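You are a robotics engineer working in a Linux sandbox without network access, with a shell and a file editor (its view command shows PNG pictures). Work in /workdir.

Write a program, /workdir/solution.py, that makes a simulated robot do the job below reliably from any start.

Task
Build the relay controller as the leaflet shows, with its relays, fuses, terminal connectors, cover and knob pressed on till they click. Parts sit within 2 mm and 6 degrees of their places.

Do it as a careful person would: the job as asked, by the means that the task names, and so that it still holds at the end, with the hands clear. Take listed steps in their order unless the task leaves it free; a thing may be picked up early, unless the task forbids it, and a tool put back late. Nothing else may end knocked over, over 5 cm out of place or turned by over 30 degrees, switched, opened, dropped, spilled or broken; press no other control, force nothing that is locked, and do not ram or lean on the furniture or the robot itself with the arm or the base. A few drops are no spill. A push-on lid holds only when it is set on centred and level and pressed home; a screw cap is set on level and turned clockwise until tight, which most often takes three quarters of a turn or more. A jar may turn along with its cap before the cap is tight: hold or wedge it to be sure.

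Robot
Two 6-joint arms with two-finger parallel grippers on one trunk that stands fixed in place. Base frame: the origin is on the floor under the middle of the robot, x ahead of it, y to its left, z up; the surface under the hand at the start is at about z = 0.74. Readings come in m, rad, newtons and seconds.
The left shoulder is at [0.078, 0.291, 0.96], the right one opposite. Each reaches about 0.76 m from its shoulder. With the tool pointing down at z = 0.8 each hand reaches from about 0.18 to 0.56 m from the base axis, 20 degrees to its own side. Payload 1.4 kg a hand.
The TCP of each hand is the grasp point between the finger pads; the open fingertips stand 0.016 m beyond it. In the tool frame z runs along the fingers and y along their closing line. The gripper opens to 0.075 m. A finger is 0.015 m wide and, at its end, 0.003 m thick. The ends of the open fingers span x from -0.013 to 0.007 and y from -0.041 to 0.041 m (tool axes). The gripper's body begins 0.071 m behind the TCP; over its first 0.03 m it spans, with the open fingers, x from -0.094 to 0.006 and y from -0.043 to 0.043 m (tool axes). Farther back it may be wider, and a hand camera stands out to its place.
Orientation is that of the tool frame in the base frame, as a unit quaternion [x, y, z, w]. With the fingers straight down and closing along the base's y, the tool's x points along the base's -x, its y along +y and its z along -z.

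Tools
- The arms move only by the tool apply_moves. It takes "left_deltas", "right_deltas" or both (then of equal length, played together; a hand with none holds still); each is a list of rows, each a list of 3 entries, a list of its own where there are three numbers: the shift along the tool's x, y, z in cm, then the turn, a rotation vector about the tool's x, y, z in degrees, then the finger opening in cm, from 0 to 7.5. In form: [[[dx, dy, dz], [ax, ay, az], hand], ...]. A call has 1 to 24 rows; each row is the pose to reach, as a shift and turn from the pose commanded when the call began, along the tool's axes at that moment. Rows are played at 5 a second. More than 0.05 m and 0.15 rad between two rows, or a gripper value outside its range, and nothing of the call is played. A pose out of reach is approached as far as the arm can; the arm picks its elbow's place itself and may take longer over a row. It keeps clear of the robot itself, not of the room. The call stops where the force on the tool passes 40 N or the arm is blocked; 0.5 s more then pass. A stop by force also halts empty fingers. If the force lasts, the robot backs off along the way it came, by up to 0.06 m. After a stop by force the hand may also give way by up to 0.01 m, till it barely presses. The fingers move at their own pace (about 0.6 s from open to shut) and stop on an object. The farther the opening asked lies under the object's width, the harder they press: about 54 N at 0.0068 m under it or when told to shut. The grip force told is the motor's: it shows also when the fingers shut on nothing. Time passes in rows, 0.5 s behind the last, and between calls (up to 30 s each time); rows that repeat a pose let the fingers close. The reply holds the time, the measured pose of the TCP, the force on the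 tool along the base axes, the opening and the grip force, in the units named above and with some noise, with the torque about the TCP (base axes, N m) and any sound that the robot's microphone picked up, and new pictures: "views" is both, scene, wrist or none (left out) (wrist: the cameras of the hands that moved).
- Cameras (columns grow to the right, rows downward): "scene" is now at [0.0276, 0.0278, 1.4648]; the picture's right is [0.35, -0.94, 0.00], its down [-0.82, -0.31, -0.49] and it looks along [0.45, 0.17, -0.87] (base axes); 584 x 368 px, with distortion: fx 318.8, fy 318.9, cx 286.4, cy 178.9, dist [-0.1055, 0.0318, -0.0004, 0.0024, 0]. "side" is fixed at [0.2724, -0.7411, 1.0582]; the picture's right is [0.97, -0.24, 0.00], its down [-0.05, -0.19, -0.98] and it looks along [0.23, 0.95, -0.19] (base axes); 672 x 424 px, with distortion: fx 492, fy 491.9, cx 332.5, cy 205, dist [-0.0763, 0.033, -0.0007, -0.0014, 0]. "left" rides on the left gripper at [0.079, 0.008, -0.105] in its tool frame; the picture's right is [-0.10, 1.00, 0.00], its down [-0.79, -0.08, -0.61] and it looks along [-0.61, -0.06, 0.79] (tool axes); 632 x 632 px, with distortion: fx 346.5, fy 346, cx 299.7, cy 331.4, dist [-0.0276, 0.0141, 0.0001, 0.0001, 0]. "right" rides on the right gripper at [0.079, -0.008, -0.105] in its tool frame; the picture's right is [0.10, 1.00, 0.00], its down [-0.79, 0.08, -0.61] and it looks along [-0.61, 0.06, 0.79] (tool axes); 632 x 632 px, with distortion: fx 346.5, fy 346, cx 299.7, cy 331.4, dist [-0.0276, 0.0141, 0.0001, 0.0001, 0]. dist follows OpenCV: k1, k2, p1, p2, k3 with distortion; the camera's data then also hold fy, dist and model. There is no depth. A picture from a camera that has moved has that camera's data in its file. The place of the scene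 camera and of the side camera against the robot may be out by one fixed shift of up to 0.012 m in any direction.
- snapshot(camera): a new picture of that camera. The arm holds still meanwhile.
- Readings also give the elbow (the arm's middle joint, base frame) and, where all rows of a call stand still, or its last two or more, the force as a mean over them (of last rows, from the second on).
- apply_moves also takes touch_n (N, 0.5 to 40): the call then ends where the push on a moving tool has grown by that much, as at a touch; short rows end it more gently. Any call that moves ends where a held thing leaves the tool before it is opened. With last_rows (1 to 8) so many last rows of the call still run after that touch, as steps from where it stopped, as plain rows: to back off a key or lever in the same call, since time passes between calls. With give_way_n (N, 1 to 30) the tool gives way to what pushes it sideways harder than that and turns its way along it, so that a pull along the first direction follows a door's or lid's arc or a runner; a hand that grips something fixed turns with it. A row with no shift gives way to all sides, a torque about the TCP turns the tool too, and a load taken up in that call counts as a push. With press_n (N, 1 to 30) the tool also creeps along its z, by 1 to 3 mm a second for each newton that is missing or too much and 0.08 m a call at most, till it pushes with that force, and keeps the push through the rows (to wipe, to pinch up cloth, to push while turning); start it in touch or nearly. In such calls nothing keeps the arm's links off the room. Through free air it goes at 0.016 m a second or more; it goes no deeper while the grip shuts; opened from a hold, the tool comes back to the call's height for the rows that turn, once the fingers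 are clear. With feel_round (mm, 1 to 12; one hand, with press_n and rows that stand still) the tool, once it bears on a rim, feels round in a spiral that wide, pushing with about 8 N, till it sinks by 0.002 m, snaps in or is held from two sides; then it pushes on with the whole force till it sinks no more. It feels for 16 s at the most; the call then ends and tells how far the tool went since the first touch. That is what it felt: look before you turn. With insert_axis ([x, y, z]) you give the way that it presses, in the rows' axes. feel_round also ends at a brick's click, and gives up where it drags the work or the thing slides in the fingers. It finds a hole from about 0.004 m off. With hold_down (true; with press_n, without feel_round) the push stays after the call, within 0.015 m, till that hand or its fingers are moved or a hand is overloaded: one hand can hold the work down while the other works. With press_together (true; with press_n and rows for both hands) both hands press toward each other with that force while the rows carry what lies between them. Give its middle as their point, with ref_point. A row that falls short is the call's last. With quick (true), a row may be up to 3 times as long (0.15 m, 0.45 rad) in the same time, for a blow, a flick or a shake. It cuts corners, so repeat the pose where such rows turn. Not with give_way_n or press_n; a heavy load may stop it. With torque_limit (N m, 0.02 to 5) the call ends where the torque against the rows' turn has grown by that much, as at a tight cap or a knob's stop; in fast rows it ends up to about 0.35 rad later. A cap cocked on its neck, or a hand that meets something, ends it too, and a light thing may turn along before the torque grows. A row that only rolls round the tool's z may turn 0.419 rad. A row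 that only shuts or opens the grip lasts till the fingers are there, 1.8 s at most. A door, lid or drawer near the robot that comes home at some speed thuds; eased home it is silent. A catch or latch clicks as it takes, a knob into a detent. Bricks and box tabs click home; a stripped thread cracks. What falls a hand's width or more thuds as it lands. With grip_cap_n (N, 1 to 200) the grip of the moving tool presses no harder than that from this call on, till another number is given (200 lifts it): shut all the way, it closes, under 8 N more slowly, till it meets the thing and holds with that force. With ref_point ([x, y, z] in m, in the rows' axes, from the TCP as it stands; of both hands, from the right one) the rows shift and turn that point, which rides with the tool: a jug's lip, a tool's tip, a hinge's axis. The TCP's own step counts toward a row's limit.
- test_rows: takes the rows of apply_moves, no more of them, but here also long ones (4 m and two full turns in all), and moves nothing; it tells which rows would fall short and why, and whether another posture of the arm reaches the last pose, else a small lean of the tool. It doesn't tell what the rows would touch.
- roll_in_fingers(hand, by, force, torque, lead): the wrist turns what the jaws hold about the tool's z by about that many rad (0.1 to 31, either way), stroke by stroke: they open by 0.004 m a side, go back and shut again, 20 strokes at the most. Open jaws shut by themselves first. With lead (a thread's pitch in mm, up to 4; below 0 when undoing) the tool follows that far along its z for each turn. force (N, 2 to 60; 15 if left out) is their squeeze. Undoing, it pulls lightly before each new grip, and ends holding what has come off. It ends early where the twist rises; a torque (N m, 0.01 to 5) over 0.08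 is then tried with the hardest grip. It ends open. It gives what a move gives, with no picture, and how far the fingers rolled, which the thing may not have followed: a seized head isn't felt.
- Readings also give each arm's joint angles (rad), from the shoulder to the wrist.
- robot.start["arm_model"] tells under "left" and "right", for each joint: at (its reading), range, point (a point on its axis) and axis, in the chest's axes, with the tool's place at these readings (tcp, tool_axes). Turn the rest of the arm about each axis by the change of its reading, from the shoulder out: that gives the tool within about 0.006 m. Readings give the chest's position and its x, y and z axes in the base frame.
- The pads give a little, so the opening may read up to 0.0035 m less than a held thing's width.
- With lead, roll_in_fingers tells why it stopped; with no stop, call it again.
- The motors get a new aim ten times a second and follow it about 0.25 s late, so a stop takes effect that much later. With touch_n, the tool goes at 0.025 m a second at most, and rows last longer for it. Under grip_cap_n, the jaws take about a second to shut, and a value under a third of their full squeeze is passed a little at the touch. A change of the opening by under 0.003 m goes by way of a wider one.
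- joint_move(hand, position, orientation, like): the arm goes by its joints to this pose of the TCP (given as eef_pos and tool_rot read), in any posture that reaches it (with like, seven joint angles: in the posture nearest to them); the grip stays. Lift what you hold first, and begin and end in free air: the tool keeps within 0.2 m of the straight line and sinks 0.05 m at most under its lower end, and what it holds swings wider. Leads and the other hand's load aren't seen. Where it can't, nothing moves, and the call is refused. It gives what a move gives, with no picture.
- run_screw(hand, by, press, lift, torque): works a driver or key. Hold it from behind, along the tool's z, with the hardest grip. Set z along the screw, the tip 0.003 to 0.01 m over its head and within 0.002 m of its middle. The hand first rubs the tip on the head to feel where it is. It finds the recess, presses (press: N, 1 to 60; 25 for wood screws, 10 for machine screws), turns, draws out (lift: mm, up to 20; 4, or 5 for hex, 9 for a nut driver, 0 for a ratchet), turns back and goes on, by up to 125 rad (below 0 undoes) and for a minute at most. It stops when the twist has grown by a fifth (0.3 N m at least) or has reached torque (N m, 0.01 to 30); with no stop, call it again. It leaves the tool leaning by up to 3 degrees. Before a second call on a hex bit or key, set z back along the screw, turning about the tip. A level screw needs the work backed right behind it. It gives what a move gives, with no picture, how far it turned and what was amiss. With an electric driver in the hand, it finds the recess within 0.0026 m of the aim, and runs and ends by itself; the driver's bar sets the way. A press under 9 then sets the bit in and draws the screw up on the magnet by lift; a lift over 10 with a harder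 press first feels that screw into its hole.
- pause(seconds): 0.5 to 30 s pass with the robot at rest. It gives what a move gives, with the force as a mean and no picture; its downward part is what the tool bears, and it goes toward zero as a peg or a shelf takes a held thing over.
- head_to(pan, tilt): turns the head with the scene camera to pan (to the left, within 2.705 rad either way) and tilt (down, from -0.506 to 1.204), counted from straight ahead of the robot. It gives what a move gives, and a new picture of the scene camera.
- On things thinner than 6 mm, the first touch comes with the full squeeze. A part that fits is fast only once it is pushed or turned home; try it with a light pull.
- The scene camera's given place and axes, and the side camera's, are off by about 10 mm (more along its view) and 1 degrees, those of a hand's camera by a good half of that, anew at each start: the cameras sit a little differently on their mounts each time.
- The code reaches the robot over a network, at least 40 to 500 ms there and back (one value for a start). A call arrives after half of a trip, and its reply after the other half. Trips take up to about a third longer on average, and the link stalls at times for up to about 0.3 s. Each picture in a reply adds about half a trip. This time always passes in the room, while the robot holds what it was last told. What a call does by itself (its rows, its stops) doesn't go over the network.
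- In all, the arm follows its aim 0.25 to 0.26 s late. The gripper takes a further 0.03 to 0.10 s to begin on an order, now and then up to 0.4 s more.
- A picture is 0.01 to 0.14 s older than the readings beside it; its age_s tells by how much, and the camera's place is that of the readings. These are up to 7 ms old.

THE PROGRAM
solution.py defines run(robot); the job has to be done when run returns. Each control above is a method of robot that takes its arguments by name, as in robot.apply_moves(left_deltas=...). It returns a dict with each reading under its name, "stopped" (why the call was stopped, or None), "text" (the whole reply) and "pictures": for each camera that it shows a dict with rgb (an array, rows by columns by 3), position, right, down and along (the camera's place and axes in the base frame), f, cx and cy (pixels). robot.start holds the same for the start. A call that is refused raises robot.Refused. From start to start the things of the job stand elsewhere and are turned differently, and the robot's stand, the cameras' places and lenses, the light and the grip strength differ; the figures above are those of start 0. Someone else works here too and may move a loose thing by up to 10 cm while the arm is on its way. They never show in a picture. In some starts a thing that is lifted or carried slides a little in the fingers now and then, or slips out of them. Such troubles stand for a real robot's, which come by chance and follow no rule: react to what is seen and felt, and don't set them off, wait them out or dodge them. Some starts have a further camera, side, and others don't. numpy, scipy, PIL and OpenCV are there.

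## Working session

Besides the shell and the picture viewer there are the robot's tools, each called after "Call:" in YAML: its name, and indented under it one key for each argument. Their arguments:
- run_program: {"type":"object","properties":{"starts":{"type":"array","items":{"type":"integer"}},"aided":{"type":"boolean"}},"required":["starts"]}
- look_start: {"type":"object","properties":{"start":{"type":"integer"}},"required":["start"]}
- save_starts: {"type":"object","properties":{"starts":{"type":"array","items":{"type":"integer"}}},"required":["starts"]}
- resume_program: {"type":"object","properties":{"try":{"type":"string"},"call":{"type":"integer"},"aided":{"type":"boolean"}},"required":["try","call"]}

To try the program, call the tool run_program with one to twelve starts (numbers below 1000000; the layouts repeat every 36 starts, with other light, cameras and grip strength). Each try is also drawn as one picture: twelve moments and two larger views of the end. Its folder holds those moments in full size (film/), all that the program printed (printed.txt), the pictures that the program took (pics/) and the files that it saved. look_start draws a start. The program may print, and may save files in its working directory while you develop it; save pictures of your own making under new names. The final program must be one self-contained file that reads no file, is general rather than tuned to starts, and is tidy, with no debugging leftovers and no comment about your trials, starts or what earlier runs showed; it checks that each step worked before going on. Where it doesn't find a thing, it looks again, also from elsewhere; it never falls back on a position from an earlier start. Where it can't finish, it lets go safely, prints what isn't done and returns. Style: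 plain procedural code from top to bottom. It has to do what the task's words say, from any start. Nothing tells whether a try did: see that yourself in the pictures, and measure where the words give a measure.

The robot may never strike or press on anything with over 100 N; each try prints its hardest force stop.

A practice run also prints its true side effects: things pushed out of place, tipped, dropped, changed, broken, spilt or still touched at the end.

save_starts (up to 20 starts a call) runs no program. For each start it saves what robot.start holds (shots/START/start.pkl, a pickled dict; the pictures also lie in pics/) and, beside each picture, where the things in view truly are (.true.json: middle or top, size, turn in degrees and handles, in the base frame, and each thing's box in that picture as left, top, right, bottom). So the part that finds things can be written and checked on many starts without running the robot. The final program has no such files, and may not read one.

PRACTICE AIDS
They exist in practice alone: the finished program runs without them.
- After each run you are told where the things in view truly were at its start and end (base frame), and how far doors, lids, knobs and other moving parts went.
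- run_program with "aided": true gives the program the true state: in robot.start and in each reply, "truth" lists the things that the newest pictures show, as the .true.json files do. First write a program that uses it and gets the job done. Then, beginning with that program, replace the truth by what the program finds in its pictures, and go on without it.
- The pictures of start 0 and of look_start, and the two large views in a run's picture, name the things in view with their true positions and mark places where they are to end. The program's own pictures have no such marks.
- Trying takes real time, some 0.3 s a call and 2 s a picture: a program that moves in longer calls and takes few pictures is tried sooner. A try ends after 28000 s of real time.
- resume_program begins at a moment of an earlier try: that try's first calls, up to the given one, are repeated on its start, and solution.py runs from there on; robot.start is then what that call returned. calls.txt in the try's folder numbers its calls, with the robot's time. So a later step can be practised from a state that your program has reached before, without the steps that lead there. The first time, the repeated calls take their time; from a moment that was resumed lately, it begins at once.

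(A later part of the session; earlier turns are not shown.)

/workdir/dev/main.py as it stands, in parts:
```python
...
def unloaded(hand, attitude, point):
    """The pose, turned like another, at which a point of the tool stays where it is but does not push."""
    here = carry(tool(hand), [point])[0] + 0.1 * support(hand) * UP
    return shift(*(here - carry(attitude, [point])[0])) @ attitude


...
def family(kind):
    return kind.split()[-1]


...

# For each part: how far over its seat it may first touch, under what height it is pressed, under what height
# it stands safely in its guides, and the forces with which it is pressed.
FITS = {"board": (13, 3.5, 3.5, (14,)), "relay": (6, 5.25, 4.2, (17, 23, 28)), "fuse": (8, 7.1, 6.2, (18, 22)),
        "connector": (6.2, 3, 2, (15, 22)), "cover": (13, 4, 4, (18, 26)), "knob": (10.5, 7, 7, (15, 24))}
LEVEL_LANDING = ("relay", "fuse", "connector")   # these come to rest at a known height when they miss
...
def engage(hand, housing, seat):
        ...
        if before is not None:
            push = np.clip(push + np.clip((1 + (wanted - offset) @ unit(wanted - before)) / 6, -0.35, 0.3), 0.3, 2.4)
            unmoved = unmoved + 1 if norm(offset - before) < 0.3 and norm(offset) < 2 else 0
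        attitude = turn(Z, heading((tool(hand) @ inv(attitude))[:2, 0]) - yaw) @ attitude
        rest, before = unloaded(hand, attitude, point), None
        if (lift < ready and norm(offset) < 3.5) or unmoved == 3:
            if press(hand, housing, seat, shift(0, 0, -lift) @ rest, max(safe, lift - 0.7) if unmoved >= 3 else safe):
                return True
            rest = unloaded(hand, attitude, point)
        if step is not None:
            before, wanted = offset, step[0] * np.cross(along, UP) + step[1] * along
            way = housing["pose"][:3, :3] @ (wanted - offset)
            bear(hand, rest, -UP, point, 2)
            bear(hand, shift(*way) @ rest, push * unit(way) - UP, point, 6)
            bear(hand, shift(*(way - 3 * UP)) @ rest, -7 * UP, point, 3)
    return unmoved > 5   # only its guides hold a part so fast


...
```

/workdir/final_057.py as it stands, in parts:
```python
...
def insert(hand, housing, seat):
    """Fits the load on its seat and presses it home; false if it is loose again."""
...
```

```bash
cd /workdir && grep PUSH_HOME /tmp/conn.txt | head -1 | cut -c330-900; echo; grep "mount orange" /tmp/conn.txt | sed 's/.*APP/APP/; ' | cut -c1-150 | tail -45; sed -n '/^def slack/,/^def /p;/^def fit(/,/^def [a-z_]*(/p' src/c_vision.py
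```

```text
59,526,740 y150] TAK703 .72 SET711 .75 io.69 [l13] TAK725 .67 APP733 .41 .69 .69 ENG738 .62(0.2,0.3,z1.7) PRE747 .58(0.0,-0.1,z1.2) .70 lift=1.25 PUSH_HOME LEFT@755 .69 SNAP .66 lift=1.53

APP869 .32 .68 .74 ENG874 .68(0.5,1.0,z-0.0) PRE883 SNAP .74 lift=-0.35
APP766 .56 .82 .75 ENG771 .72(-3.4,1.0,z6.2) SNAP .78 lift=1.72
APP614 .55 .80 .76 ENG619 .79(2.1,-1.6,z6.2) SNAP .79 lift=1.44
APP715 .55 .67 .71 ENG720 SNAP .68 lift=0.98
APP656 .46 .83 .73 ENG661 .68(-2.6,-0.5,z6.2) SNAP .73 lift=1.29
APP955 .36 .74 .77 ENG960 .66(0.8,1.8,z-1.7) PRE969 SNAP .74 lift=-0.06
APP1003 .45 .77 .85 ENG1009 .77(1.6,-1.1,z6.2) SNAP .77 lift=0.83
APP1088 .56 .77 .73 ENG1093 .73(-1.6,0.4,z-0.6) PRE1102 SNAP .81 lift=1.24
APP733 .41 .69 .69 ENG738 .62(0.2,0.3,z1.7) PRE747 .58(0.0,-0.1,z1.2) .70 lift=1.25 PUSH_HOME LEFT@755 .69 SNAP .66 lift=1.53
APP757 .31 .87 .80 ENG763 SNAP .80 lift=0.15
APP709 .45 .73 .70 ENG716 .66(3.2,-0.6,z6.2) SNAP .67 lift=1.36
APP619 .55 .83 .82 ENG625 .77(1.3,-0.9,z6.2) SNAP .80 lift=0.55
APP680 .81 .80 .83 ENG686 .81(-0.9,-1.6,z2.0) PRE694 SNAP .79 lift=0.17
APP688 .51 .75 .79 ENG694 .74(0.4,1.0,z-0.2) PRE703 SNAP .77 lift=-0.06
APP697 .54 .81 .79 ENG704 .76(1.5,1.1,z6.2) SNAP .74 lift=-0.17
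APP713 .58 .80 .79 ENG719 .80(1.5,0.3,z6.2) SNAP .78 lift=1.20
APP641 .58 .79 .71 ENG647 .68(1.8,-0.1,z6.2) SNAP .70 lift=0.92
APP714 .36 .72 .80 ENG719 .69(1.3,-2.4,z6.2) SNAP .68 lift=0.26
APP685 .58 .80 .77 ENG690 .74(2.3,-0.2,z6.2) .73(2.1,-0.6,z6.0) SNAP .71 lift=0.56
APP609 .51 .76 .72 ENG615 SNAP .73 lift=0.59
APP625 .46 .80 .79 ENG631 SNAP .79 lift=-0.51
APP671 .52 .73 .60 ENG678 .54(-1.0,-0.2,z-0.8) PRE687 SNAP .61 lift=1.08
APP820 .48 .72 .71 ENG826 .68(4.4,-2.4,-1°,z6.2) SNAP .68 lift=-0.12
APP693 .45 .74 .76 ENG699 .73(2.3,2.4,z6.2) SNAP .69 lift=0.61
APP666 .80 .80 .85 ENG672 .82(-1.1,2.8,z6.2) SNAP .78 lift=0.26
APP671 .57 .70 .74 ENG677 .66(0.1,1.1,z-0.5) PRE686 SNAP .71 lift=-0.47
APP660 .54 .79 .76 ENG666 .63(-1.2,-0.2,z-1.0) PRE675 SNAP .71 lift=-0.46
APP655 .54 .74 .76 ENG661 .67(-2.1,-0.2,z-2.1) PRE670 SNAP .74 lift=1.05
APP814 .46 .71 .64 ENG819 SNAP .60 lift=0.98
APP718 .53 .75 .73 ENG724 .68(2.6,-1.0,z6.2) SNAP .70 lift=-0.19
APP695 .57 .75 .75 ENG701 .67(1.7,-1.4,z6.2) SNAP .71 lift=0.77
APP631 .48 .75 .75 ENG637 .72(1.1,3.0,z6.2) SNAP .73 lift=0.33
APP756 .40 .81 .79 ENG761 SNAP .75 lift=-0.41
APP672 .43 .79 .80 ENG678 .77(0.2,0.2,z0.7) PRE686 SNAP .81 lift=0.84
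APP716 .56 .74 .74 ENG722 .69(-2.0,2.2,-1°,z6.2) SNAP .68 lift=1.35
APP753 .65 .84 .83 ENG759 .74(1.7,-0.8,z6.2) SNAP .80 lift=1.08
APP850 .65 .78 .76 ENG856 SNAP .76 lift=0.77
APP666 .46 .79 .76 ENG672 .75(3.1,-0.4,z6.2) SNAP .75 lift=0.87
APP691 .53 .82 .87 ENG696 .83(-0.5,0.0,z0.1) PRE704 SNAP .85 lift=0.92
APP726 .48 .67 .74 ENG734 .68(1.2,-2.1,z6.2) SNAP .69 lift=0.38
APP659 .49 .81 .80 ENG665 SNAP .79 lift=1.32
APP796 .70 .80 .82 ENG802 .80(-2.4,-0.2,z-2.1) PRE812 SNAP .80 lift=0.68
APP991 .46 .69 .67 ENG996 .64(1.7,-0.2,z6.2) SNAP .71 lift=1.03
APP774 .53 .79 .78 ENG780 .76(1.6,1.7,z6.2) SNAP .76 lift=0.72
APP666 .66 .81 .82 ENG672 .75(1.0,-1.4,z6.2) SNAP .79 lift=0.43
def slack(pose, normal, slide, spin, lift, tilt):
    """How firmly a body is expected to keep to a plane, as an information matrix in its own axes."""
    across = np.outer(pose[:3, :3].T @ normal, pose[:3, :3].T @ normal)
    along, zero = np.eye(3) - across, np.zeros((3, 3))
    return np.block([[along / slide ** 2 + across / lift ** 2, zero], [zero, across / spin ** 2 + along / tilt ** 2]])


def image_slopes(view, T, points, directions):
def fit(view, shape, pose, firmness, others=(), reaches=(4, 2.5, 2), expected=None):
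    """Moves a body till its edges lie on those in the picture; share tells how many of them do."""
    expected, to_camera = pose if expected is None else expected, inv(view["pose"])
    for reach in reaches:
        index, pixels, normals, steps = expected_edges(view, shape, pose, others, reach < 3.5)
        if len(index) < 8:
            return dict(pose=pose, share=0.0, found=0, weight=np.zeros((6, 6)))
        found, trust = find_edges(view, pixels, normals, steps, reach)
        for scale in np.geomspace(reach, max(0.5, reach / 5), 5):
            misses = ((found - lens(view, carry(to_camera @ pose, shape["points"][index]))) * normals).sum(1)
            slopes = image_slopes(view, to_camera @ pose, shape["points"][index], normals)
            weighted = slopes.T * trust / (1 + (misses / scale) ** 2) ** 2
            weight = weighted @ slopes
            pose = pose @ twist(np.linalg.solve(weight + firmness,
                                                weighted @ misses - firmness @ untwist(inv(expected) @ pose)))
    good = (trust > 0) & (np.abs(misses) < 1)
    shares = eigh((slopes.T * good) @ slopes + firmness / 2, slopes.T @ slopes + firmness, eigvals_only=True)
    return dict(pose=pose, share=(good.mean() + shares[0]) / 2, found=good.sum(), weight=weight)


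def blend(view, shape, pose, firmness, others=(), blurs=(7, 3.5)):
```

```bash
cd /workdir && export OMP_NUM_THREADS=1 && python - <<'E'
p='src/l_fit.py';s=open(p).read()
s=s.replace('''# For each part: how far over its seat it may first touch, under what height it is pressed, under what height
# it stands safely in its guides, and the forces with which it is pressed.''','''# For each part: how far over its seat it may first touch, under what height it is pressed, under what height
# it stands safely in its guides (a connector only once it has clicked), and the forces with which it is pressed.''')
s=s.replace('''"connector": (6.2, 3, 2, (15, 22)),''','''"connector": (6.2, 3, -np.inf, (15, 22, 27)),''')
s=s.replace('''            rest = unloaded(hand, attitude, point)
        if step is not None:''','''            if family(part["kind"]) == "connector" and part["misjudged"] is None:
                part["misjudged"] = touch - lift   # it stands on the rim after all
                continue
            rest = unloaded(hand, attitude, point)
        if step is not None:''')
open(p,'w').write(s)
E
python tools/wrapfmt.py src/*.py; ./build.sh; diff final_057.py dev/main.py; grep -n -i "resume\|state" dev/wrap.py | head -20; ls runs/057_start336/state* runs/056_start329/state* | tr '\n' ' ' | sed 's/runs\/05._start3..\///g'
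```

```text
1913c1913
< # it stands safely in its guides, and the forces with which it is pressed.
---
> # it stands safely in its guides (a connector only once it has clicked), and the forces with which it is pressed.
1915c1915
<         "connector": (6.2, 3, 2, (15, 22)), "cover": (13, 4, 4, (18, 26)), "knob": (10.5, 7, 7, (15, 24))}
---
>         "connector": (6.2, 3, -np.inf, (15, 22, 27)), "cover": (13, 4, 4, (18, 26)), "knob": (10.5, 7, 7, (15, 24))}
2000a2001,2003
>             if family(part["kind"]) == "connector" and part["misjudged"] is None:
>                 part["misjudged"] = touch - lift   # it stands on the rim after all
>                 continue
1:"""Development wrapper: logs what dev/main.py does, keeps fits for overlays and states for resuming."""
95:        pickle.dump((arms,things,{k:v for k,v in link.items() if k not in('robot','reply')},S['done'],{id(s):k for k,s in SHAPES.items()},[id(t['shape']) for t in things]),open(f"state{S['n']}.pkl",'wb'))
107:    traced('solve_calibration',False,(),lambda r,*a:' '.join(f"{h} {arms[h]['offset']} {untwist(inv(arms[h]['stated eye'])@arms[h]['eye'])}" for h in SIDE)+f" head {untwist(link['head'])}")
112:def run(robot,resume=None,then=None,drop=None):
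114:    if resume:
115:        folder,n=resume;S['n']=n;a,t,l,done,names,ids=pickle.load(open(f'/workdir/runs/{folder}/state{n}.pkl','rb'))
122:        if done or resume_placed(folder,n):
129:def resume_placed(folder,n):
state112.pkl state169.pkl state228.pkl state288.pkl state346.pkl state402.pkl state42.pkl state474.pkl state527.pkl state558.pkl state620.pkl state65.pkl state676.pkl state833.pkl state876.pkl state116.pkl state195.pkl state258.pkl state322.pkl state385.pkl state43.pkl state475.pkl state533.pkl state567.pkl state601.pkl state65.pkl state660.pkl state716.pkl state868.pkl state915.pkl 
```

```bash
cd /workdir && cat > solution.py <<'E'
import sys; sys.path.insert(0,'/workdir/dev')
import wrap
def run(robot): wrap.run(robot, resume=('057_start336',716))
E
sed -n 112,135p dev/wrap.py | cut -c1-200
```

```text
def run(robot,resume=None,then=None,drop=None):
    setup();S.update(drop=drop,rng=np.random.default_rng(int(abs(robot.start['left_eef_pos'][0])*1e4)));robot=Proxy(robot)
    if resume:
        folder,n=resume;S['n']=n;a,t,l,done,names,ids=pickle.load(open(f'/workdir/runs/{folder}/state{n}.pkl','rb'))
        for x,i in zip(t,ids):
            if i in names: x['shape']=SHAPES[names[i]]
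            x.setdefault('upset',False)
        def begin(robot):
            arms.update(a);things[:]=t;link.update(l,robot=robot,reply=robot.pause(seconds=0.5))
        M.begin=begin;M.get_ready=lambda:None;S['done']=done
        if done or resume_placed(folder,n):
            M.place_housing=lambda:known('housing')[0];M.STEPS[:]=[[x for s in M.STEPS for x in s][done:]]
    try:
        if then: M.begin(robot);then(robot)
        else: M.run(robot)
    except Exception: log(traceback.format_exc());print(traceback.format_exc()[-700:])
    log('END cpu',round(time.process_time()));print('calls',S['n'],'clock',link['reply']['clock'],'cpu',round(time.process_time()))
def resume_placed(folder,n):
    L=open(f'/workdir/runs/{folder}/log.txt').read().split('\n');i=max(k for k,l in enumerate(L) if l.endswith(f'CHECKPOINT {n}'));return 'mount' in L[i+1]
```

Call:
resume_program:
  try: "057_start336"
  call: 716
  aided: true

```text
start 336: the program ran to its end; ended at 1585 s after 113 calls; force stops 0; side effects: none; picture: runs/058_start336/film.png
truly, at the start (base frame, m): grey controller housing middle [0.507, 0.117, 0.751], turned -70.0 degrees; green controller board middle [0.563, 0.384, 0.768], turned -171.0 degrees; blue plug-in relay middle [0.546, -0.099, 0.756], turned -48.0 degrees; blue plug-in relay middle [0.462, -0.301, 0.754], turned 5.0 degrees; blue plug-in relay middle [0.263, -0.22, 0.747], turned -174.0 degrees; blue plug-in relay middle [0.219, -0.263, 0.756], turned -67.0 degrees; yellow blade fuse middle [0.558, -0.032, 0.744], turned 50.0 degrees; red blade fuse middle [0.385, 0.18, 0.744], turned -75.0 degrees; green terminal connector middle [0.5, -0.031, 0.752], turned -128.0 degrees; green terminal connector middle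 [0.318, 0.028, 0.752], turned 105.0 degrees; green terminal connector middle [0.26, 0.12, 0.752], turned -65.0 degrees; orange terminal connector middle [0.297, -0.019, 0.752], turned -44.0 degrees; grey terminal connector middle [0.218, -0.104, 0.752], turned -32.0 degrees; grey controller cover middle [0.395, 0.447, 0.758], turned -105.0 degrees; black knob middle [0.315, 0.212, 0.748], turned 106.0 degrees; white parts tray middle [0.38, -0.15, 0.746], turned -90.0 degrees
truly, at the end (base frame, m): grey controller housing middle [0.305, 0.606, 0.751], turned 140.0 degrees; green controller board middle [0.305, 0.606, 0.777], turned 140.0 degrees; blue plug-in relay middle [0.323, 0.591, 0.768], turned 139.0 degrees; blue plug-in relay middle [0.308, 0.604, 0.768], turned 140.0 degrees; blue plug-in relay middle [0.355, 0.564, 0.768], turned 140.0 degrees; blue plug-in relay middle [0.339, 0.577, 0.768], turned 139.0 degrees; yellow blade fuse middle [0.29, 0.619, 0.766], turned -40.0 degrees; red blade fuse middle [0.277, 0.63, 0.766], turned -40.0 degrees; green terminal connector middle [0.297, 0.667, 0.764], turned 140.0 degrees; green terminal connector middle [0.332, 0.638, 0.764], turned 139.0 degrees; green terminal connector middle [0.367, 0.608, 0.764], turned 140.0 degrees; orange terminal connector middle [0.314, 0.545, 0.764], turned 140.0 degrees; grey terminal connector middle [0.256, 0.595, 0.764], turned 139.0 degrees; grey controller cover middle [0.305, 0.606, 0.775], turned 140.0 degrees; black knob middle [0.257, 0.647, 0.802], turned -154.0 degrees
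fitted: orange connector
fitted: cover
fitted: knob
calls 829 clock 1585.0 cpu 10
```

```bash
cd /workdir && export OMP_NUM_THREADS=1 && cp final_054.py solution.py; python tools/lg.py 058_start336 2>&1 | cut -c1-330 | head
```

```text
#717 1391s mount orange connector: io.64 [l14] TAK720 .70 APP728 .29 .77 .80 ENG735 .72(2.4,-0.7,z-3.8) PRE745 SNAP .81 lift=0.74
#751 1451s mount cover: [l54] TAK754 .84 APP762 .71 .71 .81 ENG768 .82(-1.3,-0.0,z16.3) .82(1.7,-0.2,z17.9) .81(1.0,-0.0,z17.8) .73(0.6,0.2,z2.1) PRE788 SNAP .68 lift=0.46
#794 1523s mount knob: ik.73 [l22] TAK797 .62 APP805 .30 .65 .74 ENG812 .76(0.0,-0.2,z0.3) PRE822 SNAP .77 lift=0.25
#828 1581s withdraw: END cpu 10
```

```bash
cd /workdir && export OMP_NUM_THREADS=1 && cp dev/main.py solution.py && cp dev/main.py final_059.py && rm -rf src_059 && cp -r src src_059 && python -c "
import ast,sys
s=open('solution.py').read();t=ast.parse(s)
print(max(len(l) for l in s.split('\n')), len(s.split('\n')))
defs=[n.name for n in t.body if isinstance(n,ast.FunctionDef)]+[x.id for n in t.body if isinstance(n,ast.Assign) for tt in n.targets for x in ast.walk(tt) if isinstance(x,ast.Name)]
uses=[n.id for n in ast.walk(t) if isinstance(n,ast.Name) and isinstance(n.ctx,ast.Load)]
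print('unused:',[d for d in defs if d not in uses])
print('dups:',{d for d in defs if defs.count(d)>1})
import solution
"; grep -n -i "truth\|open(\|pickle\|imwrite\|debug\|todo\b\|/workdir\|print(" solution.py
```

```text
120 2189
unused: ['run']
dups: set()
1028:def footprint(shape, rest, border):
1119:        placed, foot = (shift(*spots.T, 0)[:, None] @ turned).reshape(-1, 4, 4), footprint(shape, rest, 6)
2182:            print("fitted:", to_do.pop(0)[0])
2184:        print(f"stopped because {trouble}; not fitted:", ", ".join(kind for kind, _ in to_do))
2188:        print("the hands are not withdrawn because", trouble)
```

Call:
run_program:
  starts: [345,346,347,348,349,350,351,352,353,354,355,356]
  aided: false

```text
start 345: the program ran to its end; ended at 1608 s after 813 calls; force stops 0; side effects: none; picture: runs/059_start345/film.png
truly, at the start (base frame, m): grey controller housing middle [0.565, 0.118, 0.751], turned 53.0 degrees; green controller board middle [0.418, 0.536, 0.768], turned -134.0 degrees; blue plug-in relay middle [0.339, -0.33, 0.756], turned 71.0 degrees; blue plug-in relay middle [0.395, 0.18, 0.756], turned 52.0 degrees; blue plug-in relay middle [0.57, -0.019, 0.756], turned 101.0 degrees; blue plug-in relay middle [0.434, -0.021, 0.756], turned -97.0 degrees; yellow blade fuse middle [0.67, -0.131, 0.744], turned 132.0 degrees; red blade fuse middle [0.378, 0.031, 0.744], turned -60.0 degrees; green terminal connector middle [0.644, -0.019, 0.752], turned 83.0 degrees; green terminal connector middle [0.331, 0.039, 0.752], turned 92.0 degrees; green terminal connector middle [0.349, -0.262, 0.752], turned -127.0 degrees; orange terminal connector middle [0.444, 0.086, 0.752], turned -102.0 degrees;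 grey terminal connector middle [0.34, -0.08, 0.752], turned -22.0 degrees; grey controller cover middle [0.574, 0.296, 0.758], turned 14.0 degrees; black knob middle [0.398, 0.225, 0.748], turned -48.0 degrees; white parts tray middle [0.48, -0.15, 0.746], turned -90.0 degrees
truly, at the end (base frame, m): grey controller housing middle [0.39, 0.239, 0.751], turned 78.0 degrees; green controller board middle [0.39, 0.239, 0.777], turned 78.0 degrees; blue plug-in relay middle [0.389, 0.236, 0.768], turned 77.0 degrees; blue plug-in relay middle [0.376, 0.175, 0.768], turned 78.0 degrees; blue plug-in relay middle [0.384, 0.216, 0.768], turned 77.0 degrees; blue plug-in relay middle [0.38, 0.195, 0.768], turned 78.0 degrees; yellow blade fuse middle [0.394, 0.259, 0.766], turned -102.0 degrees; red blade fuse middle [0.398, 0.275, 0.766], turned -102.0 degrees; green terminal connector middle [0.439, 0.275, 0.764], turned 78.0 degrees; green terminal connector middle [0.42, 0.186, 0.764], turned 78.0 degrees; green terminal connector middle [0.43, 0.231, 0.764], turned 78.0 degrees; orange terminal connector middle [0.34, 0.203, 0.764], turned 78.0 degrees; grey terminal connector middle [0.356, 0.277, 0.764], turned 77.0 degrees; grey controller cover middle [0.39, 0.239, 0.775], turned 78.0 degrees; black knob middle [0.403, 0.301, 0.802], turned 150.0 degrees
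fitted: board
fitted: relay
fitted: relay
fitted: relay
fitted: relay
fitted: yellow fuse
fitted: red fuse
fitted: green connector
fitted: green connector
fitted: green connector
fitted: grey connector
fitted: orange connector
fitted: cover
fitted: knob

start 346: the program ran to its end; ended at 1572 s after 819 calls; force stops 0; side effects: none; picture: runs/059_start346/film.png
truly, at the start (base frame, m): grey controller housing middle [0.468, 0.167, 0.751], turned -45.0 degrees; green controller board middle [0.336, 0.439, 0.768], turned 168.0 degrees; blue plug-in relay middle [0.291, 0.25, 0.756], turned 153.0 degrees; blue plug-in relay middle [0.28, -0.114, 0.756], turned -165.0 degrees; blue plug-in relay middle [0.27, 0.11, 0.756], turned 76.0 degrees; blue plug-in relay middle [0.625, 0.151, 0.756], turned 27.0 degrees; yellow blade fuse middle [0.591, -0.04, 0.744], turned -8.0 degrees; red blade fuse middle [0.313, -0.006, 0.744], turned -36.0 degrees; green terminal connector middle [0.308, 0.162, 0.752], turned 47.0 degrees; green terminal connector middle [0.313, -0.241, 0.752], turned -66.0 degrees; green terminal connector middle [0.656, -0.086, 0.752], turned 153.0 degrees; orange terminal connector middle [0.335, 0.112, 0.752], turned 145.0 degrees; grey terminal connector middle [0.469, -0.247, 0.752], turned 89.0 degrees; grey controller cover middle [0.539, 0.406, 0.758], turned -146.0 degrees; black knob middle [0.657, 0.268, 0.748], turned -149.0 degrees; white parts tray middle [0.421, -0.095, 0.746], turned -90.0 degrees
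truly, at the end (base frame, m): grey controller housing middle [0.453, 0.23, 0.751], turned -102.0 degrees; green controller board middle [0.453, 0.23, 0.777], turned -102.0 degrees; blue plug-in relay middle [0.467, 0.294, 0.768], turned -102.0 degrees; blue plug-in relay middle [0.458, 0.253, 0.768], turned -102.0 degrees; blue plug-in relay middle [0.462, 0.274, 0.768], turned -103.0 degrees; blue plug-in relay middle [0.453, 0.232, 0.768], turned -102.0 degrees; yellow blade fuse middle [0.448, 0.21, 0.767], turned 78.0 degrees; red blade fuse middle [0.445, 0.194, 0.766], turned 78.0 degrees; green terminal connector middle [0.422, 0.283, 0.764], turned -103.0 degrees; green terminal connector middle [0.413, 0.238, 0.764], turned -102.0 degrees; green terminal connector middle [0.403, 0.193, 0.764], turned -102.0 degrees; orange terminal connector middle [0.503, 0.266, 0.764], turned -102.0 degrees; grey terminal connector middle [0.487, 0.192, 0.764], turned -102.0 degrees; grey controller cover middle [0.453, 0.23, 0.775], turned -102.0 degrees; black knob middle [0.44, 0.168, 0.802], turned -178.0 degrees
fitted: board
fitted: relay
fitted: relay
fitted: relay
fitted: relay
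fitted: yellow fuse
fitted: red fuse
fitted: green connector
fitted: green connector
fitted: green connector
fitted: grey connector
fitted: orange connector
fitted: cover
fitted: knob

start 347: the program ran to its end; ended at 2067 s after 910 calls; force stops 0; side effects: none; picture: runs/059_start347/film.png
truly, at the start (base frame, m): grey controller housing middle [0.479, 0.168, 0.751], turned -85.0 degrees; green controller board middle [0.394, 0.389, 0.768], turned 151.0 degrees; blue plug-in relay middle [0.308, -0.229, 0.756], turned 63.0 degrees; blue plug-in relay middle [0.278, 0.075, 0.756], turned 75.0 degrees; blue plug-in relay middle [0.305, -0.146, 0.747], turned 7.0 degrees; blue plug-in relay middle [0.55, -0.013, 0.756], turned -176.0 degrees; yellow blade fuse middle [0.476, 0.005, 0.744], turned 49.0 degrees; red blade fuse middle [0.622, -0.191, 0.744], turned -107.0 degrees; green terminal connector middle [0.287, -0.084, 0.752], turned 108.0 degrees; green terminal connector middle [0.277, -0.029, 0.752], turned 31.0 degrees; green terminal connector middle [0.448, -0.3, 0.752], turned -102.0 degrees; orange terminal connector middle [0.35, -0.296, 0.752], turned 16.0 degrees; grey terminal connector middle [0.383, 0.026, 0.752], turned 176.0 degrees; grey controller cover middle [0.555, 0.496, 0.758], turned 105.0 degrees; black knob middle [0.379, 0.159, 0.748], turned 68.0 degrees; white parts tray middle [0.43, -0.15, 0.746], turned -90.0 degrees
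truly, at the end (base frame, m): grey controller housing middle [0.373, 0.568, 0.751], turned 131.0 degrees; green controller board middle [0.373, 0.568, 0.777], turned 131.0 degrees; blue plug-in relay middle [0.375, 0.565, 0.768], turned 131.0 degrees; blue plug-in relay middle [0.416, 0.519, 0.768], turned 131.0 degrees; blue plug-in relay middle [0.403, 0.534, 0.768], turned 131.0 degrees; blue plug-in relay middle [0.389, 0.55, 0.768], turned 131.0 degrees; yellow blade fuse middle [0.36, 0.583, 0.766], turned -49.0 degrees; red blade fuse middle [0.348, 0.595, 0.767], turned -49.0 degrees; green terminal connector middle [0.404, 0.595, 0.764], turned 131.0 degrees; green terminal connector middle [0.434, 0.56, 0.764], turned 132.0 degrees; green terminal connector middle [0.373, 0.629, 0.764], turned 131.0 degrees; orange terminal connector middle [0.373, 0.506, 0.764], turned 131.0 degrees; grey terminal connector middle [0.322, 0.563, 0.764], turned 131.0 degrees; grey controller cover middle [0.373, 0.568, 0.775], turned 131.0 degrees; black knob middle [0.331, 0.615, 0.802], turned 152.0 degrees
fitted: board
fitted: relay
fitted: relay
fitted: relay
fitted: relay
fitted: yellow fuse
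fitted: red fuse
fitted: green connector
fitted: green connector
fitted: green connector
fitted: grey connector
fitted: orange connector
fitted: cover
fitted: knob

start 348: the program ran to its end; ended at 1513 s after 767 calls; force stops 0; side effects: none; picture: runs/059_start348/film.png
truly, at the start (base frame, m): grey controller housing middle [0.318, 0.168, 0.751], turned 3.0 degrees; green controller board middle [0.322, 0.513, 0.768], turned -93.0 degrees; blue plug-in relay middle [0.36, 0.064, 0.756], turned -28.0 degrees; blue plug-in relay middle [0.418, 0.075, 0.756], turned -72.0 degrees; blue plug-in relay middle [0.251, -0.013, 0.756], turned 126.0 degrees; blue plug-in relay middle [0.609, -0.032, 0.756], turned 130.0 degrees; yellow blade fuse middle [0.541, -0.26, 0.744], turned 22.0 degrees; red blade fuse middle [0.48, 0.041, 0.744], turned -96.0 degrees; green terminal connector middle [0.5, 0.103, 0.752], turned -106.0 degrees; green terminal connector middle [0.22, -0.269, 0.752], turned -159.0 degrees; green terminal connector middle [0.409, -0.294, 0.752], turned 49.0 degrees; orange terminal connector middle [0.532, -0.098, 0.752], turned 151.0 degrees; grey terminal connector middle [0.335, -0.323, 0.752], turned -79.0 degrees; grey controller cover middle [0.546, 0.308, 0.758], turned 99.0 degrees; black knob middle [0.371, 0.004, 0.748], turned -88.0 degrees; white parts tray middle [0.38, -0.15, 0.746], turned -90.0 degrees
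truly, at the end (base frame, m): grey controller housing middle [0.421, 0.316, 0.751], turned -89.0 degrees; green controller board middle [0.421, 0.315, 0.777], turned -89.0 degrees; blue plug-in relay middle [0.421, 0.361, 0.768], turned -89.0 degrees; blue plug-in relay middle [0.421, 0.34, 0.768], turned -89.0 degrees; blue plug-in relay middle [0.42, 0.381, 0.768], turned -89.0 degrees; blue plug-in relay middle [0.421, 0.319, 0.768], turned -89.0 degrees; yellow blade fuse middle [0.422, 0.295, 0.766], turned 91.0 degrees; red blade fuse middle [0.422, 0.278, 0.766], turned 91.0 degrees; green terminal connector middle [0.38, 0.361, 0.764], turned -89.0 degrees; green terminal connector middle [0.38, 0.315, 0.764], turned -89.0 degrees; green terminal connector middle [0.381, 0.269, 0.764], turned -89.0 degrees; orange terminal connector middle [0.462, 0.362, 0.764], turned -89.0 degrees; grey terminal connector middle [0.463, 0.286, 0.764], turned -89.0 degrees; grey controller cover middle [0.421, 0.316, 0.775], turned -89.0 degrees; black knob middle [0.423, 0.252, 0.802], turned 165.0 degrees
fitted: board
fitted: relay
fitted: relay
fitted: relay
fitted: relay
fitted: yellow fuse
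fitted: red fuse
fitted: green connector
fitted: green connector
fitted: green connector
fitted: grey connector
fitted: orange connector
fitted: cover
fitted: knob

start 349: the program ran to its end; ended at 1457 s after 779 calls; force stops 0; side effects: none; picture: runs/059_start349/film.png
truly, at the start (base frame, m): grey controller housing middle [0.529, 0.105, 0.751], turned 168.0 degrees; green controller board middle [0.356, 0.332, 0.768], turned 4.0 degrees; blue plug-in relay middle [0.578, 0.207, 0.756], turned 103.0 degrees; blue plug-in relay middle [0.576, -0.027, 0.756], turned -79.0 degrees; blue plug-in relay middle [0.402, 0.218, 0.756], turned 106.0 degrees; blue plug-in relay middle [0.554, -0.08, 0.756], turned -35.0 degrees; yellow blade fuse middle [0.38, 0.154, 0.744], turned 102.0 degrees; red blade fuse middle [0.671, -0.206, 0.744], turned -84.0 degrees; green terminal connector middle [0.27, -0.116, 0.752], turned 136.0 degrees; green terminal connector middle [0.322, 0.153, 0.752], turned -13.0 degrees; green terminal connector middle [0.271, 0.11, 0.752], turned 154.0 degrees; orange terminal connector middle [0.553, -0.253, 0.752], turned 180.0 degrees; grey terminal connector middle [0.3, -0.163, 0.752], turned -22.0 degrees; grey controller cover middle [0.54, 0.489, 0.758], turned -16.0 degrees; black knob middle [0.599, 0.323, 0.748], turned 131.0 degrees; white parts tray middle [0.43, -0.1, 0.746], turned -90.0 degrees
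truly, at the end (base frame, m): grey controller housing middle [0.374, 0.597, 0.751], turned 136.0 degrees; green controller board middle [0.374, 0.598, 0.777], turned 136.0 degrees; blue plug-in relay middle [0.407, 0.566, 0.768], turned 136.0 degrees; blue plug-in relay middle [0.392, 0.581, 0.768], turned 136.0 degrees; blue plug-in relay middle [0.421, 0.552, 0.768], turned 136.0 degrees; blue plug-in relay middle [0.377, 0.595, 0.768], turned 135.0 degrees; yellow blade fuse middle [0.36, 0.612, 0.766], turned -44.0 degrees; red blade fuse middle [0.348, 0.623, 0.766], turned -44.0 degrees; green terminal connector middle [0.37, 0.659, 0.764], turned 136.0 degrees; green terminal connector middle [0.403, 0.627, 0.764], turned 136.0 degrees; green terminal connector middle [0.436, 0.595, 0.764], turned 135.0 degrees; orange terminal connector middle [0.379, 0.536, 0.764], turned 135.0 degrees; grey terminal connector middle [0.324, 0.589, 0.764], turned 135.0 degrees; grey controller cover middle [0.374, 0.597, 0.775], turned 136.0 degrees; black knob middle [0.329, 0.641, 0.802], turned -91.0 degrees
fitted: board
fitted: relay
fitted: relay
fitted: relay
fitted: relay
fitted: yellow fuse
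fitted: red fuse
fitted: green connector
fitted: green connector
fitted: green connector
fitted: grey connector
fitted: orange connector
fitted: cover
fitted: knob

start 350: the program ran to its end; ended at 1701 s after 775 calls; force stops 0; side effects: none; picture: runs/059_start350/film.png
truly, at the start (base frame, m): grey controller housing middle [0.489, 0.131, 0.751], turned -88.0 degrees; green controller board middle [0.298, 0.49, 0.768], turned 85.0 degrees; blue plug-in relay middle [0.423, -0.263, 0.756], turned -82.0 degrees; blue plug-in relay middle [0.585, 0.175, 0.756], turned 142.0 degrees; blue plug-in relay middle [0.665, -0.208, 0.756], turned -25.0 degrees; blue plug-in relay middle [0.28, -0.084, 0.756], turned 94.0 degrees; yellow blade fuse middle [0.294, 0.173, 0.744], turned 136.0 degrees; red blade fuse middle [0.279, -0.015, 0.744], turned -98.0 degrees; green terminal connector middle [0.337, 0.104, 0.752], turned -96.0 degrees; green terminal connector middle [0.362, 0.033, 0.752], turned 86.0 degrees; green terminal connector middle [0.561, 0.009, 0.752], turned 75.0 degrees; orange terminal connector middle [0.596, 0.033, 0.752], turned 69.0 degrees; grey terminal connector middle [0.385, 0.105, 0.752], turned -103.0 degrees; grey controller cover middle [0.514, 0.347, 0.758], turned -78.0 degrees; black knob middle [0.429, 0.441, 0.748], turned -27.0 degrees; white parts tray middle [0.43, -0.1, 0.746], turned -90.0 degrees
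truly, at the end (base frame, m): grey controller housing middle [0.411, 0.299, 0.751], turned -90.0 degrees; green controller board middle [0.411, 0.299, 0.777], turned -91.0 degrees; blue plug-in relay middle [0.411, 0.323, 0.768], turned -91.0 degrees; blue plug-in relay middle [0.411, 0.344, 0.768], turned -90.0 degrees; blue plug-in relay middle [0.411, 0.302, 0.768], turned -91.0 degrees; blue plug-in relay middle [0.411, 0.365, 0.768], turned -91.0 degrees; yellow blade fuse middle [0.41, 0.279, 0.766], turned 89.0 degrees; red blade fuse middle [0.411, 0.262, 0.766], turned 89.0 degrees; green terminal connector middle [0.37, 0.345, 0.764], turned -91.0 degrees; green terminal connector middle [0.37, 0.299, 0.764], turned -91.0 degrees; green terminal connector middle [0.369, 0.253, 0.764], turned -91.0 degrees; orange terminal connector middle [0.452, 0.344, 0.764], turned -91.0 degrees; grey terminal connector middle [0.451, 0.268, 0.764], turned -91.0 degrees; grey controller cover middle [0.411, 0.299, 0.775], turned -90.0 degrees; black knob middle [0.41, 0.236, 0.802], turned -178.0 degrees
fitted: board
fitted: relay
fitted: relay
fitted: relay
fitted: relay
fitted: yellow fuse
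fitted: red fuse
fitted: green connector
fitted: green connector
fitted: green connector
fitted: grey connector
fitted: orange connector
fitted: cover
fitted: knob

start 351: the program ran to its end; ended at 1553 s after 827 calls; force stops 0; side effects: none; picture: runs/059_start351/film.png
truly, at the start (base frame, m): grey controller housing middle [0.306, 0.207, 0.751], turned -6.0 degrees; green controller board middle [0.332, 0.607, 0.768], turned -69.0 degrees; blue plug-in relay middle [0.475, 0.105, 0.756], turned -146.0 degrees; blue plug-in relay middle [0.345, 0.092, 0.756], turned -158.0 degrees; blue plug-in relay middle [0.502, 0.036, 0.756], turned 146.0 degrees; blue plug-in relay middle [0.248, -0.051, 0.756], turned -32.0 degrees; yellow blade fuse middle [0.514, -0.086, 0.744], turned -103.0 degrees; red blade fuse middle [0.469, 0.25, 0.744], turned 31.0 degrees; green terminal connector middle [0.215, 0.02, 0.752], turned -91.0 degrees; green terminal connector middle [0.559, -0.058, 0.752], turned 86.0 degrees; green terminal connector middle [0.254, -0.143, 0.752], turned 166.0 degrees; orange terminal connector middle [0.394, -0.184, 0.747], turned -119.0 degrees; grey terminal connector middle [0.474, -0.182, 0.752], turned -7.0 degrees; grey controller cover middle [0.422, 0.453, 0.758], turned 6.0 degrees; black knob middle [0.583, 0.141, 0.748], turned 76.0 degrees; white parts tray middle [0.38, -0.05, 0.746], turned -90.0 degrees
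truly, at the end (base frame, m): grey controller housing middle [0.373, 0.3, 0.751], turned -90.0 degrees; green controller board middle [0.373, 0.3, 0.777], turned -90.0 degrees; blue plug-in relay middle [0.373, 0.324, 0.768], turned -90.0 degrees; blue plug-in relay middle [0.373, 0.366, 0.768], turned -90.0 degrees; blue plug-in relay middle [0.373, 0.303, 0.768], turned -90.0 degrees; blue plug-in relay middle [0.373, 0.346, 0.768], turned -90.0 degrees; yellow blade fuse middle [0.373, 0.28, 0.766], turned 90.0 degrees; red blade fuse middle [0.373, 0.263, 0.766], turned 90.0 degrees; green terminal connector middle [0.332, 0.346, 0.764], turned -90.0 degrees; green terminal connector middle [0.332, 0.254, 0.764], turned -90.0 degrees; green terminal connector middle [0.332, 0.3, 0.764], turned -90.0 degrees; orange terminal connector middle [0.414, 0.346, 0.764], turned -90.0 degrees; grey terminal connector middle [0.414, 0.27, 0.764], turned -90.0 degrees; grey controller cover middle [0.373, 0.3, 0.775], turned -90.0 degrees; black knob middle [0.373, 0.237, 0.802], turned 90.0 degrees
fitted: board
fitted: relay
fitted: relay
fitted: relay
fitted: relay
fitted: yellow fuse
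fitted: red fuse
fitted: green connector
fitted: green connector
fitted: green connector
fitted: grey connector
fitted: orange connector
fitted: cover
fitted: knob

start 352: the program ran to its end; ended at 1625 s after 860 calls; force stops 0; side effects: none; picture: runs/059_start352/film.png
truly, at the start (base frame, m): grey controller housing middle [0.422, 0.27, 0.751], turned -175.0 degrees; green controller board middle [0.307, 0.62, 0.768], turned -90.0 degrees; blue plug-in relay middle [0.548, -0.031, 0.756], turned 113.0 degrees; blue plug-in relay middle [0.424, -0.194, 0.747], turned -114.0 degrees; blue plug-in relay middle [0.624, -0.033, 0.756], turned -141.0 degrees; blue plug-in relay middle [0.307, -0.216, 0.756], turned 9.0 degrees; yellow blade fuse middle [0.56, 0.174, 0.744], turned -92.0 degrees; red blade fuse middle [0.561, -0.115, 0.744], turned -98.0 degrees; green terminal connector middle [0.242, -0.14, 0.752], turned 90.0 degrees; green terminal connector middle [0.589, 0.11, 0.752], turned -116.0 degrees; green terminal connector middle [0.582, -0.194, 0.752], turned 59.0 degrees; orange terminal connector middle [0.46, -0.24, 0.752], turned -106.0 degrees; grey terminal connector middle [0.601, 0.233, 0.752], turned -29.0 degrees; grey controller cover middle [0.496, 0.48, 0.758], turned 89.0 degrees; black knob middle [0.248, 0.339, 0.748], turned 112.0 degrees; white parts tray middle [0.38, -0.05, 0.746], turned -90.0 degrees
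truly, at the end (base frame, m): grey controller housing middle [0.439, 0.272, 0.751], turned -94.0 degrees; green controller board middle [0.439, 0.272, 0.777], turned -94.0 degrees; blue plug-in relay middle [0.443, 0.317, 0.768], turned -95.0 degrees; blue plug-in relay middle [0.441, 0.296, 0.768], turned -95.0 degrees; blue plug-in relay middle [0.44, 0.275, 0.768], turned -95.0 degrees; blue plug-in relay middle [0.444, 0.337, 0.768], turned -94.0 degrees; yellow blade fuse middle [0.438, 0.252, 0.766], turned 86.0 degrees; red blade fuse middle [0.437, 0.235, 0.766], turned 86.0 degrees; green terminal connector middle [0.402, 0.321, 0.764], turned -94.0 degrees; green terminal connector middle [0.398, 0.275, 0.764], turned -94.0 degrees; green terminal connector middle [0.395, 0.229, 0.764], turned -94.0 degrees; orange terminal connector middle [0.483, 0.315, 0.764], turned -95.0 degrees; grey terminal connector middle [0.478, 0.239, 0.764], turned -94.0 degrees; grey controller cover middle [0.439, 0.272, 0.775], turned -94.0 degrees; black knob middle [0.435, 0.209, 0.802], turned 0.0 degrees
fitted: board
fitted: relay
fitted: relay
fitted: relay
fitted: relay
fitted: yellow fuse
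fitted: red fuse
fitted: green connector
fitted: green connector
fitted: green connector
fitted: grey connector
fitted: orange connector
fitted: cover
fitted: knob

start 353: the program ran to its end; ended at 1552 s after 827 calls; force stops 0; side effects: none; picture: runs/059_start353/film.png
truly, at the start (base frame, m): grey controller housing middle [0.441, 0.105, 0.751], turned -98.0 degrees; green controller board middle [0.356, 0.436, 0.768], turned -114.0 degrees; blue plug-in relay middle [0.541, 0.091, 0.756], turned -71.0 degrees; blue plug-in relay middle [0.583, 0.01, 0.756], turned -66.0 degrees; blue plug-in relay middle [0.288, -0.216, 0.756], turned 25.0 degrees; blue plug-in relay middle [0.273, -0.271, 0.756], turned -94.0 degrees; yellow blade fuse middle [0.443, -0.098, 0.761], turned 180.0 degrees; red blade fuse middle [0.541, -0.052, 0.744], turned -142.0 degrees; green terminal connector middle [0.335, 0.166, 0.752], turned 138.0 degrees; green terminal connector middle [0.294, -0.065, 0.752], turned 71.0 degrees; green terminal connector middle [0.536, 0.027, 0.752], turned -161.0 degrees; orange terminal connector middle [0.263, -0.105, 0.752], turned -164.0 degrees; grey terminal connector middle [0.611, -0.306, 0.752], turned 173.0 degrees; grey controller cover middle [0.492, 0.367, 0.758], turned -93.0 degrees; black knob middle [0.594, 0.356, 0.748], turned -36.0 degrees; white parts tray middle [0.43, -0.2, 0.746], turned -90.0 degrees
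truly, at the end (base frame, m): grey controller housing middle [0.438, 0.171, 0.751], turned -112.0 degrees; green controller board middle [0.438, 0.17, 0.777], turned -112.0 degrees; blue plug-in relay middle [0.462, 0.231, 0.768], turned -112.0 degrees; blue plug-in relay middle [0.447, 0.193, 0.768], turned -112.0 degrees; blue plug-in relay middle [0.455, 0.212, 0.768], turned -112.0 degrees; blue plug-in relay middle [0.439, 0.173, 0.768], turned -112.0 degrees; yellow blade fuse middle [0.431, 0.152, 0.766], turned -112.0 degrees; red blade fuse middle [0.424, 0.136, 0.766], turned 68.0 degrees; green terminal connector middle [0.417, 0.228, 0.764], turned -112.0 degrees; green terminal connector middle [0.4, 0.185, 0.764], turned -112.0 degrees; green terminal connector middle [0.383, 0.143, 0.764], turned -111.0 degrees; orange terminal connector middle [0.493, 0.198, 0.764], turned -112.0 degrees; grey terminal connector middle [0.465, 0.127, 0.764], turned -112.0 degrees; grey controller cover middle [0.438, 0.171, 0.775], turned -112.0 degrees; black knob middle [0.415, 0.112, 0.802], turned -149.0 degrees
fitted: board
fitted: relay
fitted: relay
fitted: relay
fitted: relay
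fitted: yellow fuse
fitted: red fuse
fitted: green connector
fitted: green connector
fitted: green connector
fitted: grey connector
fitted: orange connector
fitted: cover
fitted: knob

start 354: the program ran to its end; ended at 1678 s after 752 calls; force stops 0; side effects: none; picture: runs/059_start354/film.png
truly, at the start (base frame, m): grey controller housing middle [0.349, 0.153, 0.751], turned -175.0 degrees; green controller board middle [0.32, 0.38, 0.768], turned 28.0 degrees; blue plug-in relay middle [0.477, 0.208, 0.756], turned -80.0 degrees; blue plug-in relay middle [0.368, 0.047, 0.756], turned -75.0 degrees; blue plug-in relay middle [0.258, -0.116, 0.756], turned -142.0 degrees; blue plug-in relay middle [0.26, -0.201, 0.756], turned 33.0 degrees; yellow blade fuse middle [0.487, 0.119, 0.744], turned 49.0 degrees; red blade fuse middle [0.251, 0.027, 0.744], turned 71.0 degrees; green terminal connector middle [0.325, 0.01, 0.752], turned -172.0 degrees; green terminal connector middle [0.523, -0.055, 0.752], turned -30.0 degrees; green terminal connector middle [0.439, -0.323, 0.752], turned -177.0 degrees; orange terminal connector middle [0.262, -0.318, 0.752], turned -155.0 degrees; grey terminal connector middle [0.485, 0.023, 0.752], turned 144.0 degrees; grey controller cover middle [0.499, 0.425, 0.758], turned 69.0 degrees; black knob middle [0.575, 0.057, 0.748], turned 10.0 degrees; white parts tray middle [0.38, -0.15, 0.746], turned -90.0 degrees
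truly, at the end (base frame, m): grey controller housing middle [0.326, 0.583, 0.751], turned 139.0 degrees; green controller board middle [0.326, 0.582, 0.777], turned 139.0 degrees; blue plug-in relay middle [0.36, 0.552, 0.768], turned 139.0 degrees; blue plug-in relay middle [0.376, 0.538, 0.768], turned 139.0 degrees; blue plug-in relay middle [0.345, 0.566, 0.768], turned 139.0 degrees; blue plug-in relay middle [0.329, 0.58, 0.768], turned 139.0 degrees; yellow blade fuse middle [0.311, 0.595, 0.767], turned -41.0 degrees; red blade fuse middle [0.299, 0.607, 0.766], turned -41.0 degrees; green terminal connector middle [0.388, 0.583, 0.764], turned 138.0 degrees; green terminal connector middle [0.354, 0.613, 0.764], turned 139.0 degrees; green terminal connector middle [0.319, 0.643, 0.764], turned 138.0 degrees; orange terminal connector middle [0.334, 0.521, 0.764], turned 139.0 degrees; grey terminal connector middle [0.277, 0.571, 0.764], turned 139.0 degrees; grey controller cover middle [0.326, 0.583, 0.775], turned 139.0 degrees; black knob middle [0.279, 0.624, 0.802], turned 74.0 degrees
fitted: board
fitted: relay
fitted: relay
fitted: relay
fitted: relay
fitted: yellow fuse
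fitted: red fuse
fitted: green connector
fitted: green connector
fitted: green connector
fitted: grey connector
fitted: orange connector
fitted: cover
fitted: knob

start 355: the program ran to its end; ended at 1573 s after 777 calls; force stops 0; side effects: none; picture: runs/059_start355/film.png
truly, at the start (base frame, m): grey controller housing middle [0.412, 0.237, 0.751], turned -88.0 degrees; green controller board middle [0.27, 0.464, 0.768], turned -66.0 degrees; blue plug-in relay middle [0.525, 0.157, 0.756], turned 15.0 degrees; blue plug-in relay middle [0.303, 0.108, 0.756], turned 61.0 degrees; blue plug-in relay middle [0.504, -0.089, 0.756], turned -90.0 degrees; blue plug-in relay middle [0.545, 0.016, 0.756], turned 111.0 degrees; yellow blade fuse middle [0.286, 0.319, 0.744], turned 29.0 degrees; red blade fuse middle [0.473, -0.039, 0.749], turned 163.0 degrees; green terminal connector middle [0.298, 0.224, 0.752], turned -19.0 degrees; green terminal connector middle [0.222, -0.046, 0.752], turned -139.0 degrees; green terminal connector middle [0.223, 0.115, 0.752], turned 75.0 degrees; orange terminal connector middle [0.389, -0.174, 0.747], turned 100.0 degrees; grey terminal connector middle [0.495, 0.059, 0.752], turned -140.0 degrees; grey controller cover middle [0.522, 0.53, 0.758], turned -127.0 degrees; black knob middle [0.544, 0.327, 0.748], turned -93.0 degrees; white parts tray middle [0.368, -0.034, 0.746], turned -95.0 degrees
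truly, at the end (base frame, m): grey controller housing middle [0.415, 0.245, 0.751], turned 80.0 degrees; green controller board middle [0.415, 0.245, 0.777], turned 80.0 degrees; blue plug-in relay middle [0.407, 0.2, 0.768], turned 79.0 degrees; blue plug-in relay middle [0.403, 0.18, 0.768], turned 80.0 degrees; blue plug-in relay middle [0.414, 0.241, 0.768], turned 79.0 degrees; blue plug-in relay middle [0.41, 0.221, 0.768], turned 79.0 degrees; yellow blade fuse middle [0.418, 0.264, 0.766], turned -100.0 degrees; red blade fuse middle [0.421, 0.281, 0.767], turned -100.0 degrees; green terminal connector middle [0.455, 0.237, 0.764], turned 80.0 degrees; green terminal connector middle [0.463, 0.282, 0.764], turned 80.0 degrees; green terminal connector middle [0.447, 0.192, 0.764], turned 80.0 degrees; orange terminal connector middle [0.366, 0.207, 0.764], turned 80.0 degrees; grey terminal connector middle [0.38, 0.281, 0.764], turned 80.0 degrees; grey controller cover middle [0.415, 0.245, 0.775], turned 80.0 degrees; black knob middle [0.426, 0.307, 0.802], turned -59.0 degrees
fitted: board
fitted: relay
fitted: relay
fitted: relay
fitted: relay
fitted: yellow fuse
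fitted: red fuse
fitted: green connector
fitted: green connector
fitted: green connector
fitted: grey connector
fitted: orange connector
fitted: cover
fitted: knob

start 356: the program ran to its end; ended at 1818 s after 827 calls; force stops 0; side effects: none; picture: runs/059_start356/film.png
truly, at the start (base frame, m): grey controller housing middle [0.475, 0.213, 0.751], turned 9.0 degrees; green controller board middle [0.356, 0.484, 0.768], turned 20.0 degrees; blue plug-in relay middle [0.556, 0.402, 0.756], turned 155.0 degrees; blue plug-in relay middle [0.575, -0.076, 0.756], turned 83.0 degrees; blue plug-in relay middle [0.572, -0.019, 0.756], turned -35.0 degrees; blue plug-in relay middle [0.367, -0.207, 0.756], turned -98.0 degrees; yellow blade fuse middle [0.298, -0.082, 0.744], turned 71.0 degrees; red blade fuse middle [0.559, -0.13, 0.744], turned -10.0 degrees; green terminal connector middle [0.403, 0.311, 0.752], turned 23.0 degrees; green terminal connector middle [0.323, 0.182, 0.752], turned 54.0 degrees; green terminal connector middle [0.282, -0.128, 0.752], turned -87.0 degrees; orange terminal connector middle [0.607, 0.218, 0.752], turned 3.0 degrees; grey terminal connector middle [0.289, 0.081, 0.752], turned 51.0 degrees; grey controller cover middle [0.603, 0.521, 0.758], turned -86.0 degrees; black knob middle [0.286, 0.323, 0.748], turned -49.0 degrees
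truly, at the end (base frame, m): grey controller housing middle [0.46, 0.189, 0.751], turned 74.0 degrees; green controller board middle [0.46, 0.189, 0.777], turned 74.0 degrees; blue plug-in relay middle [0.441, 0.125, 0.768], turned 73.0 degrees; blue plug-in relay middle [0.459, 0.186, 0.768], turned 73.0 degrees; blue plug-in relay middle [0.453, 0.166, 0.768], turned 73.0 degrees; blue plug-in relay middle [0.447, 0.145, 0.768], turned 73.0 degrees; yellow blade fuse middle [0.466, 0.208, 0.767], turned -106.0 degrees; red blade fuse middle [0.471, 0.224, 0.766], turned -106.0 degrees; green terminal connector middle [0.5, 0.177, 0.764], turned 74.0 degrees; green terminal connector middle [0.487, 0.133, 0.764], turned 74.0 degrees; green terminal connector middle [0.513, 0.221, 0.764], turned 74.0 degrees; orange terminal connector middle [0.408, 0.156, 0.764], turned 74.0 degrees; grey terminal connector middle [0.429, 0.229, 0.764], turned 73.0 degrees; grey controller cover middle [0.46, 0.189, 0.775], turned 74.0 degrees; black knob middle [0.478, 0.249, 0.802], turned 42.0 degrees
fitted: board
fitted: relay
fitted: relay
fitted: relay
fitted: relay
fitted: yellow fuse
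fitted: red fuse
fitted: green connector
fitted: green connector
fitted: green connector
fitted: grey connector
fitted: orange connector
fitted: cover
fitted: knob
```

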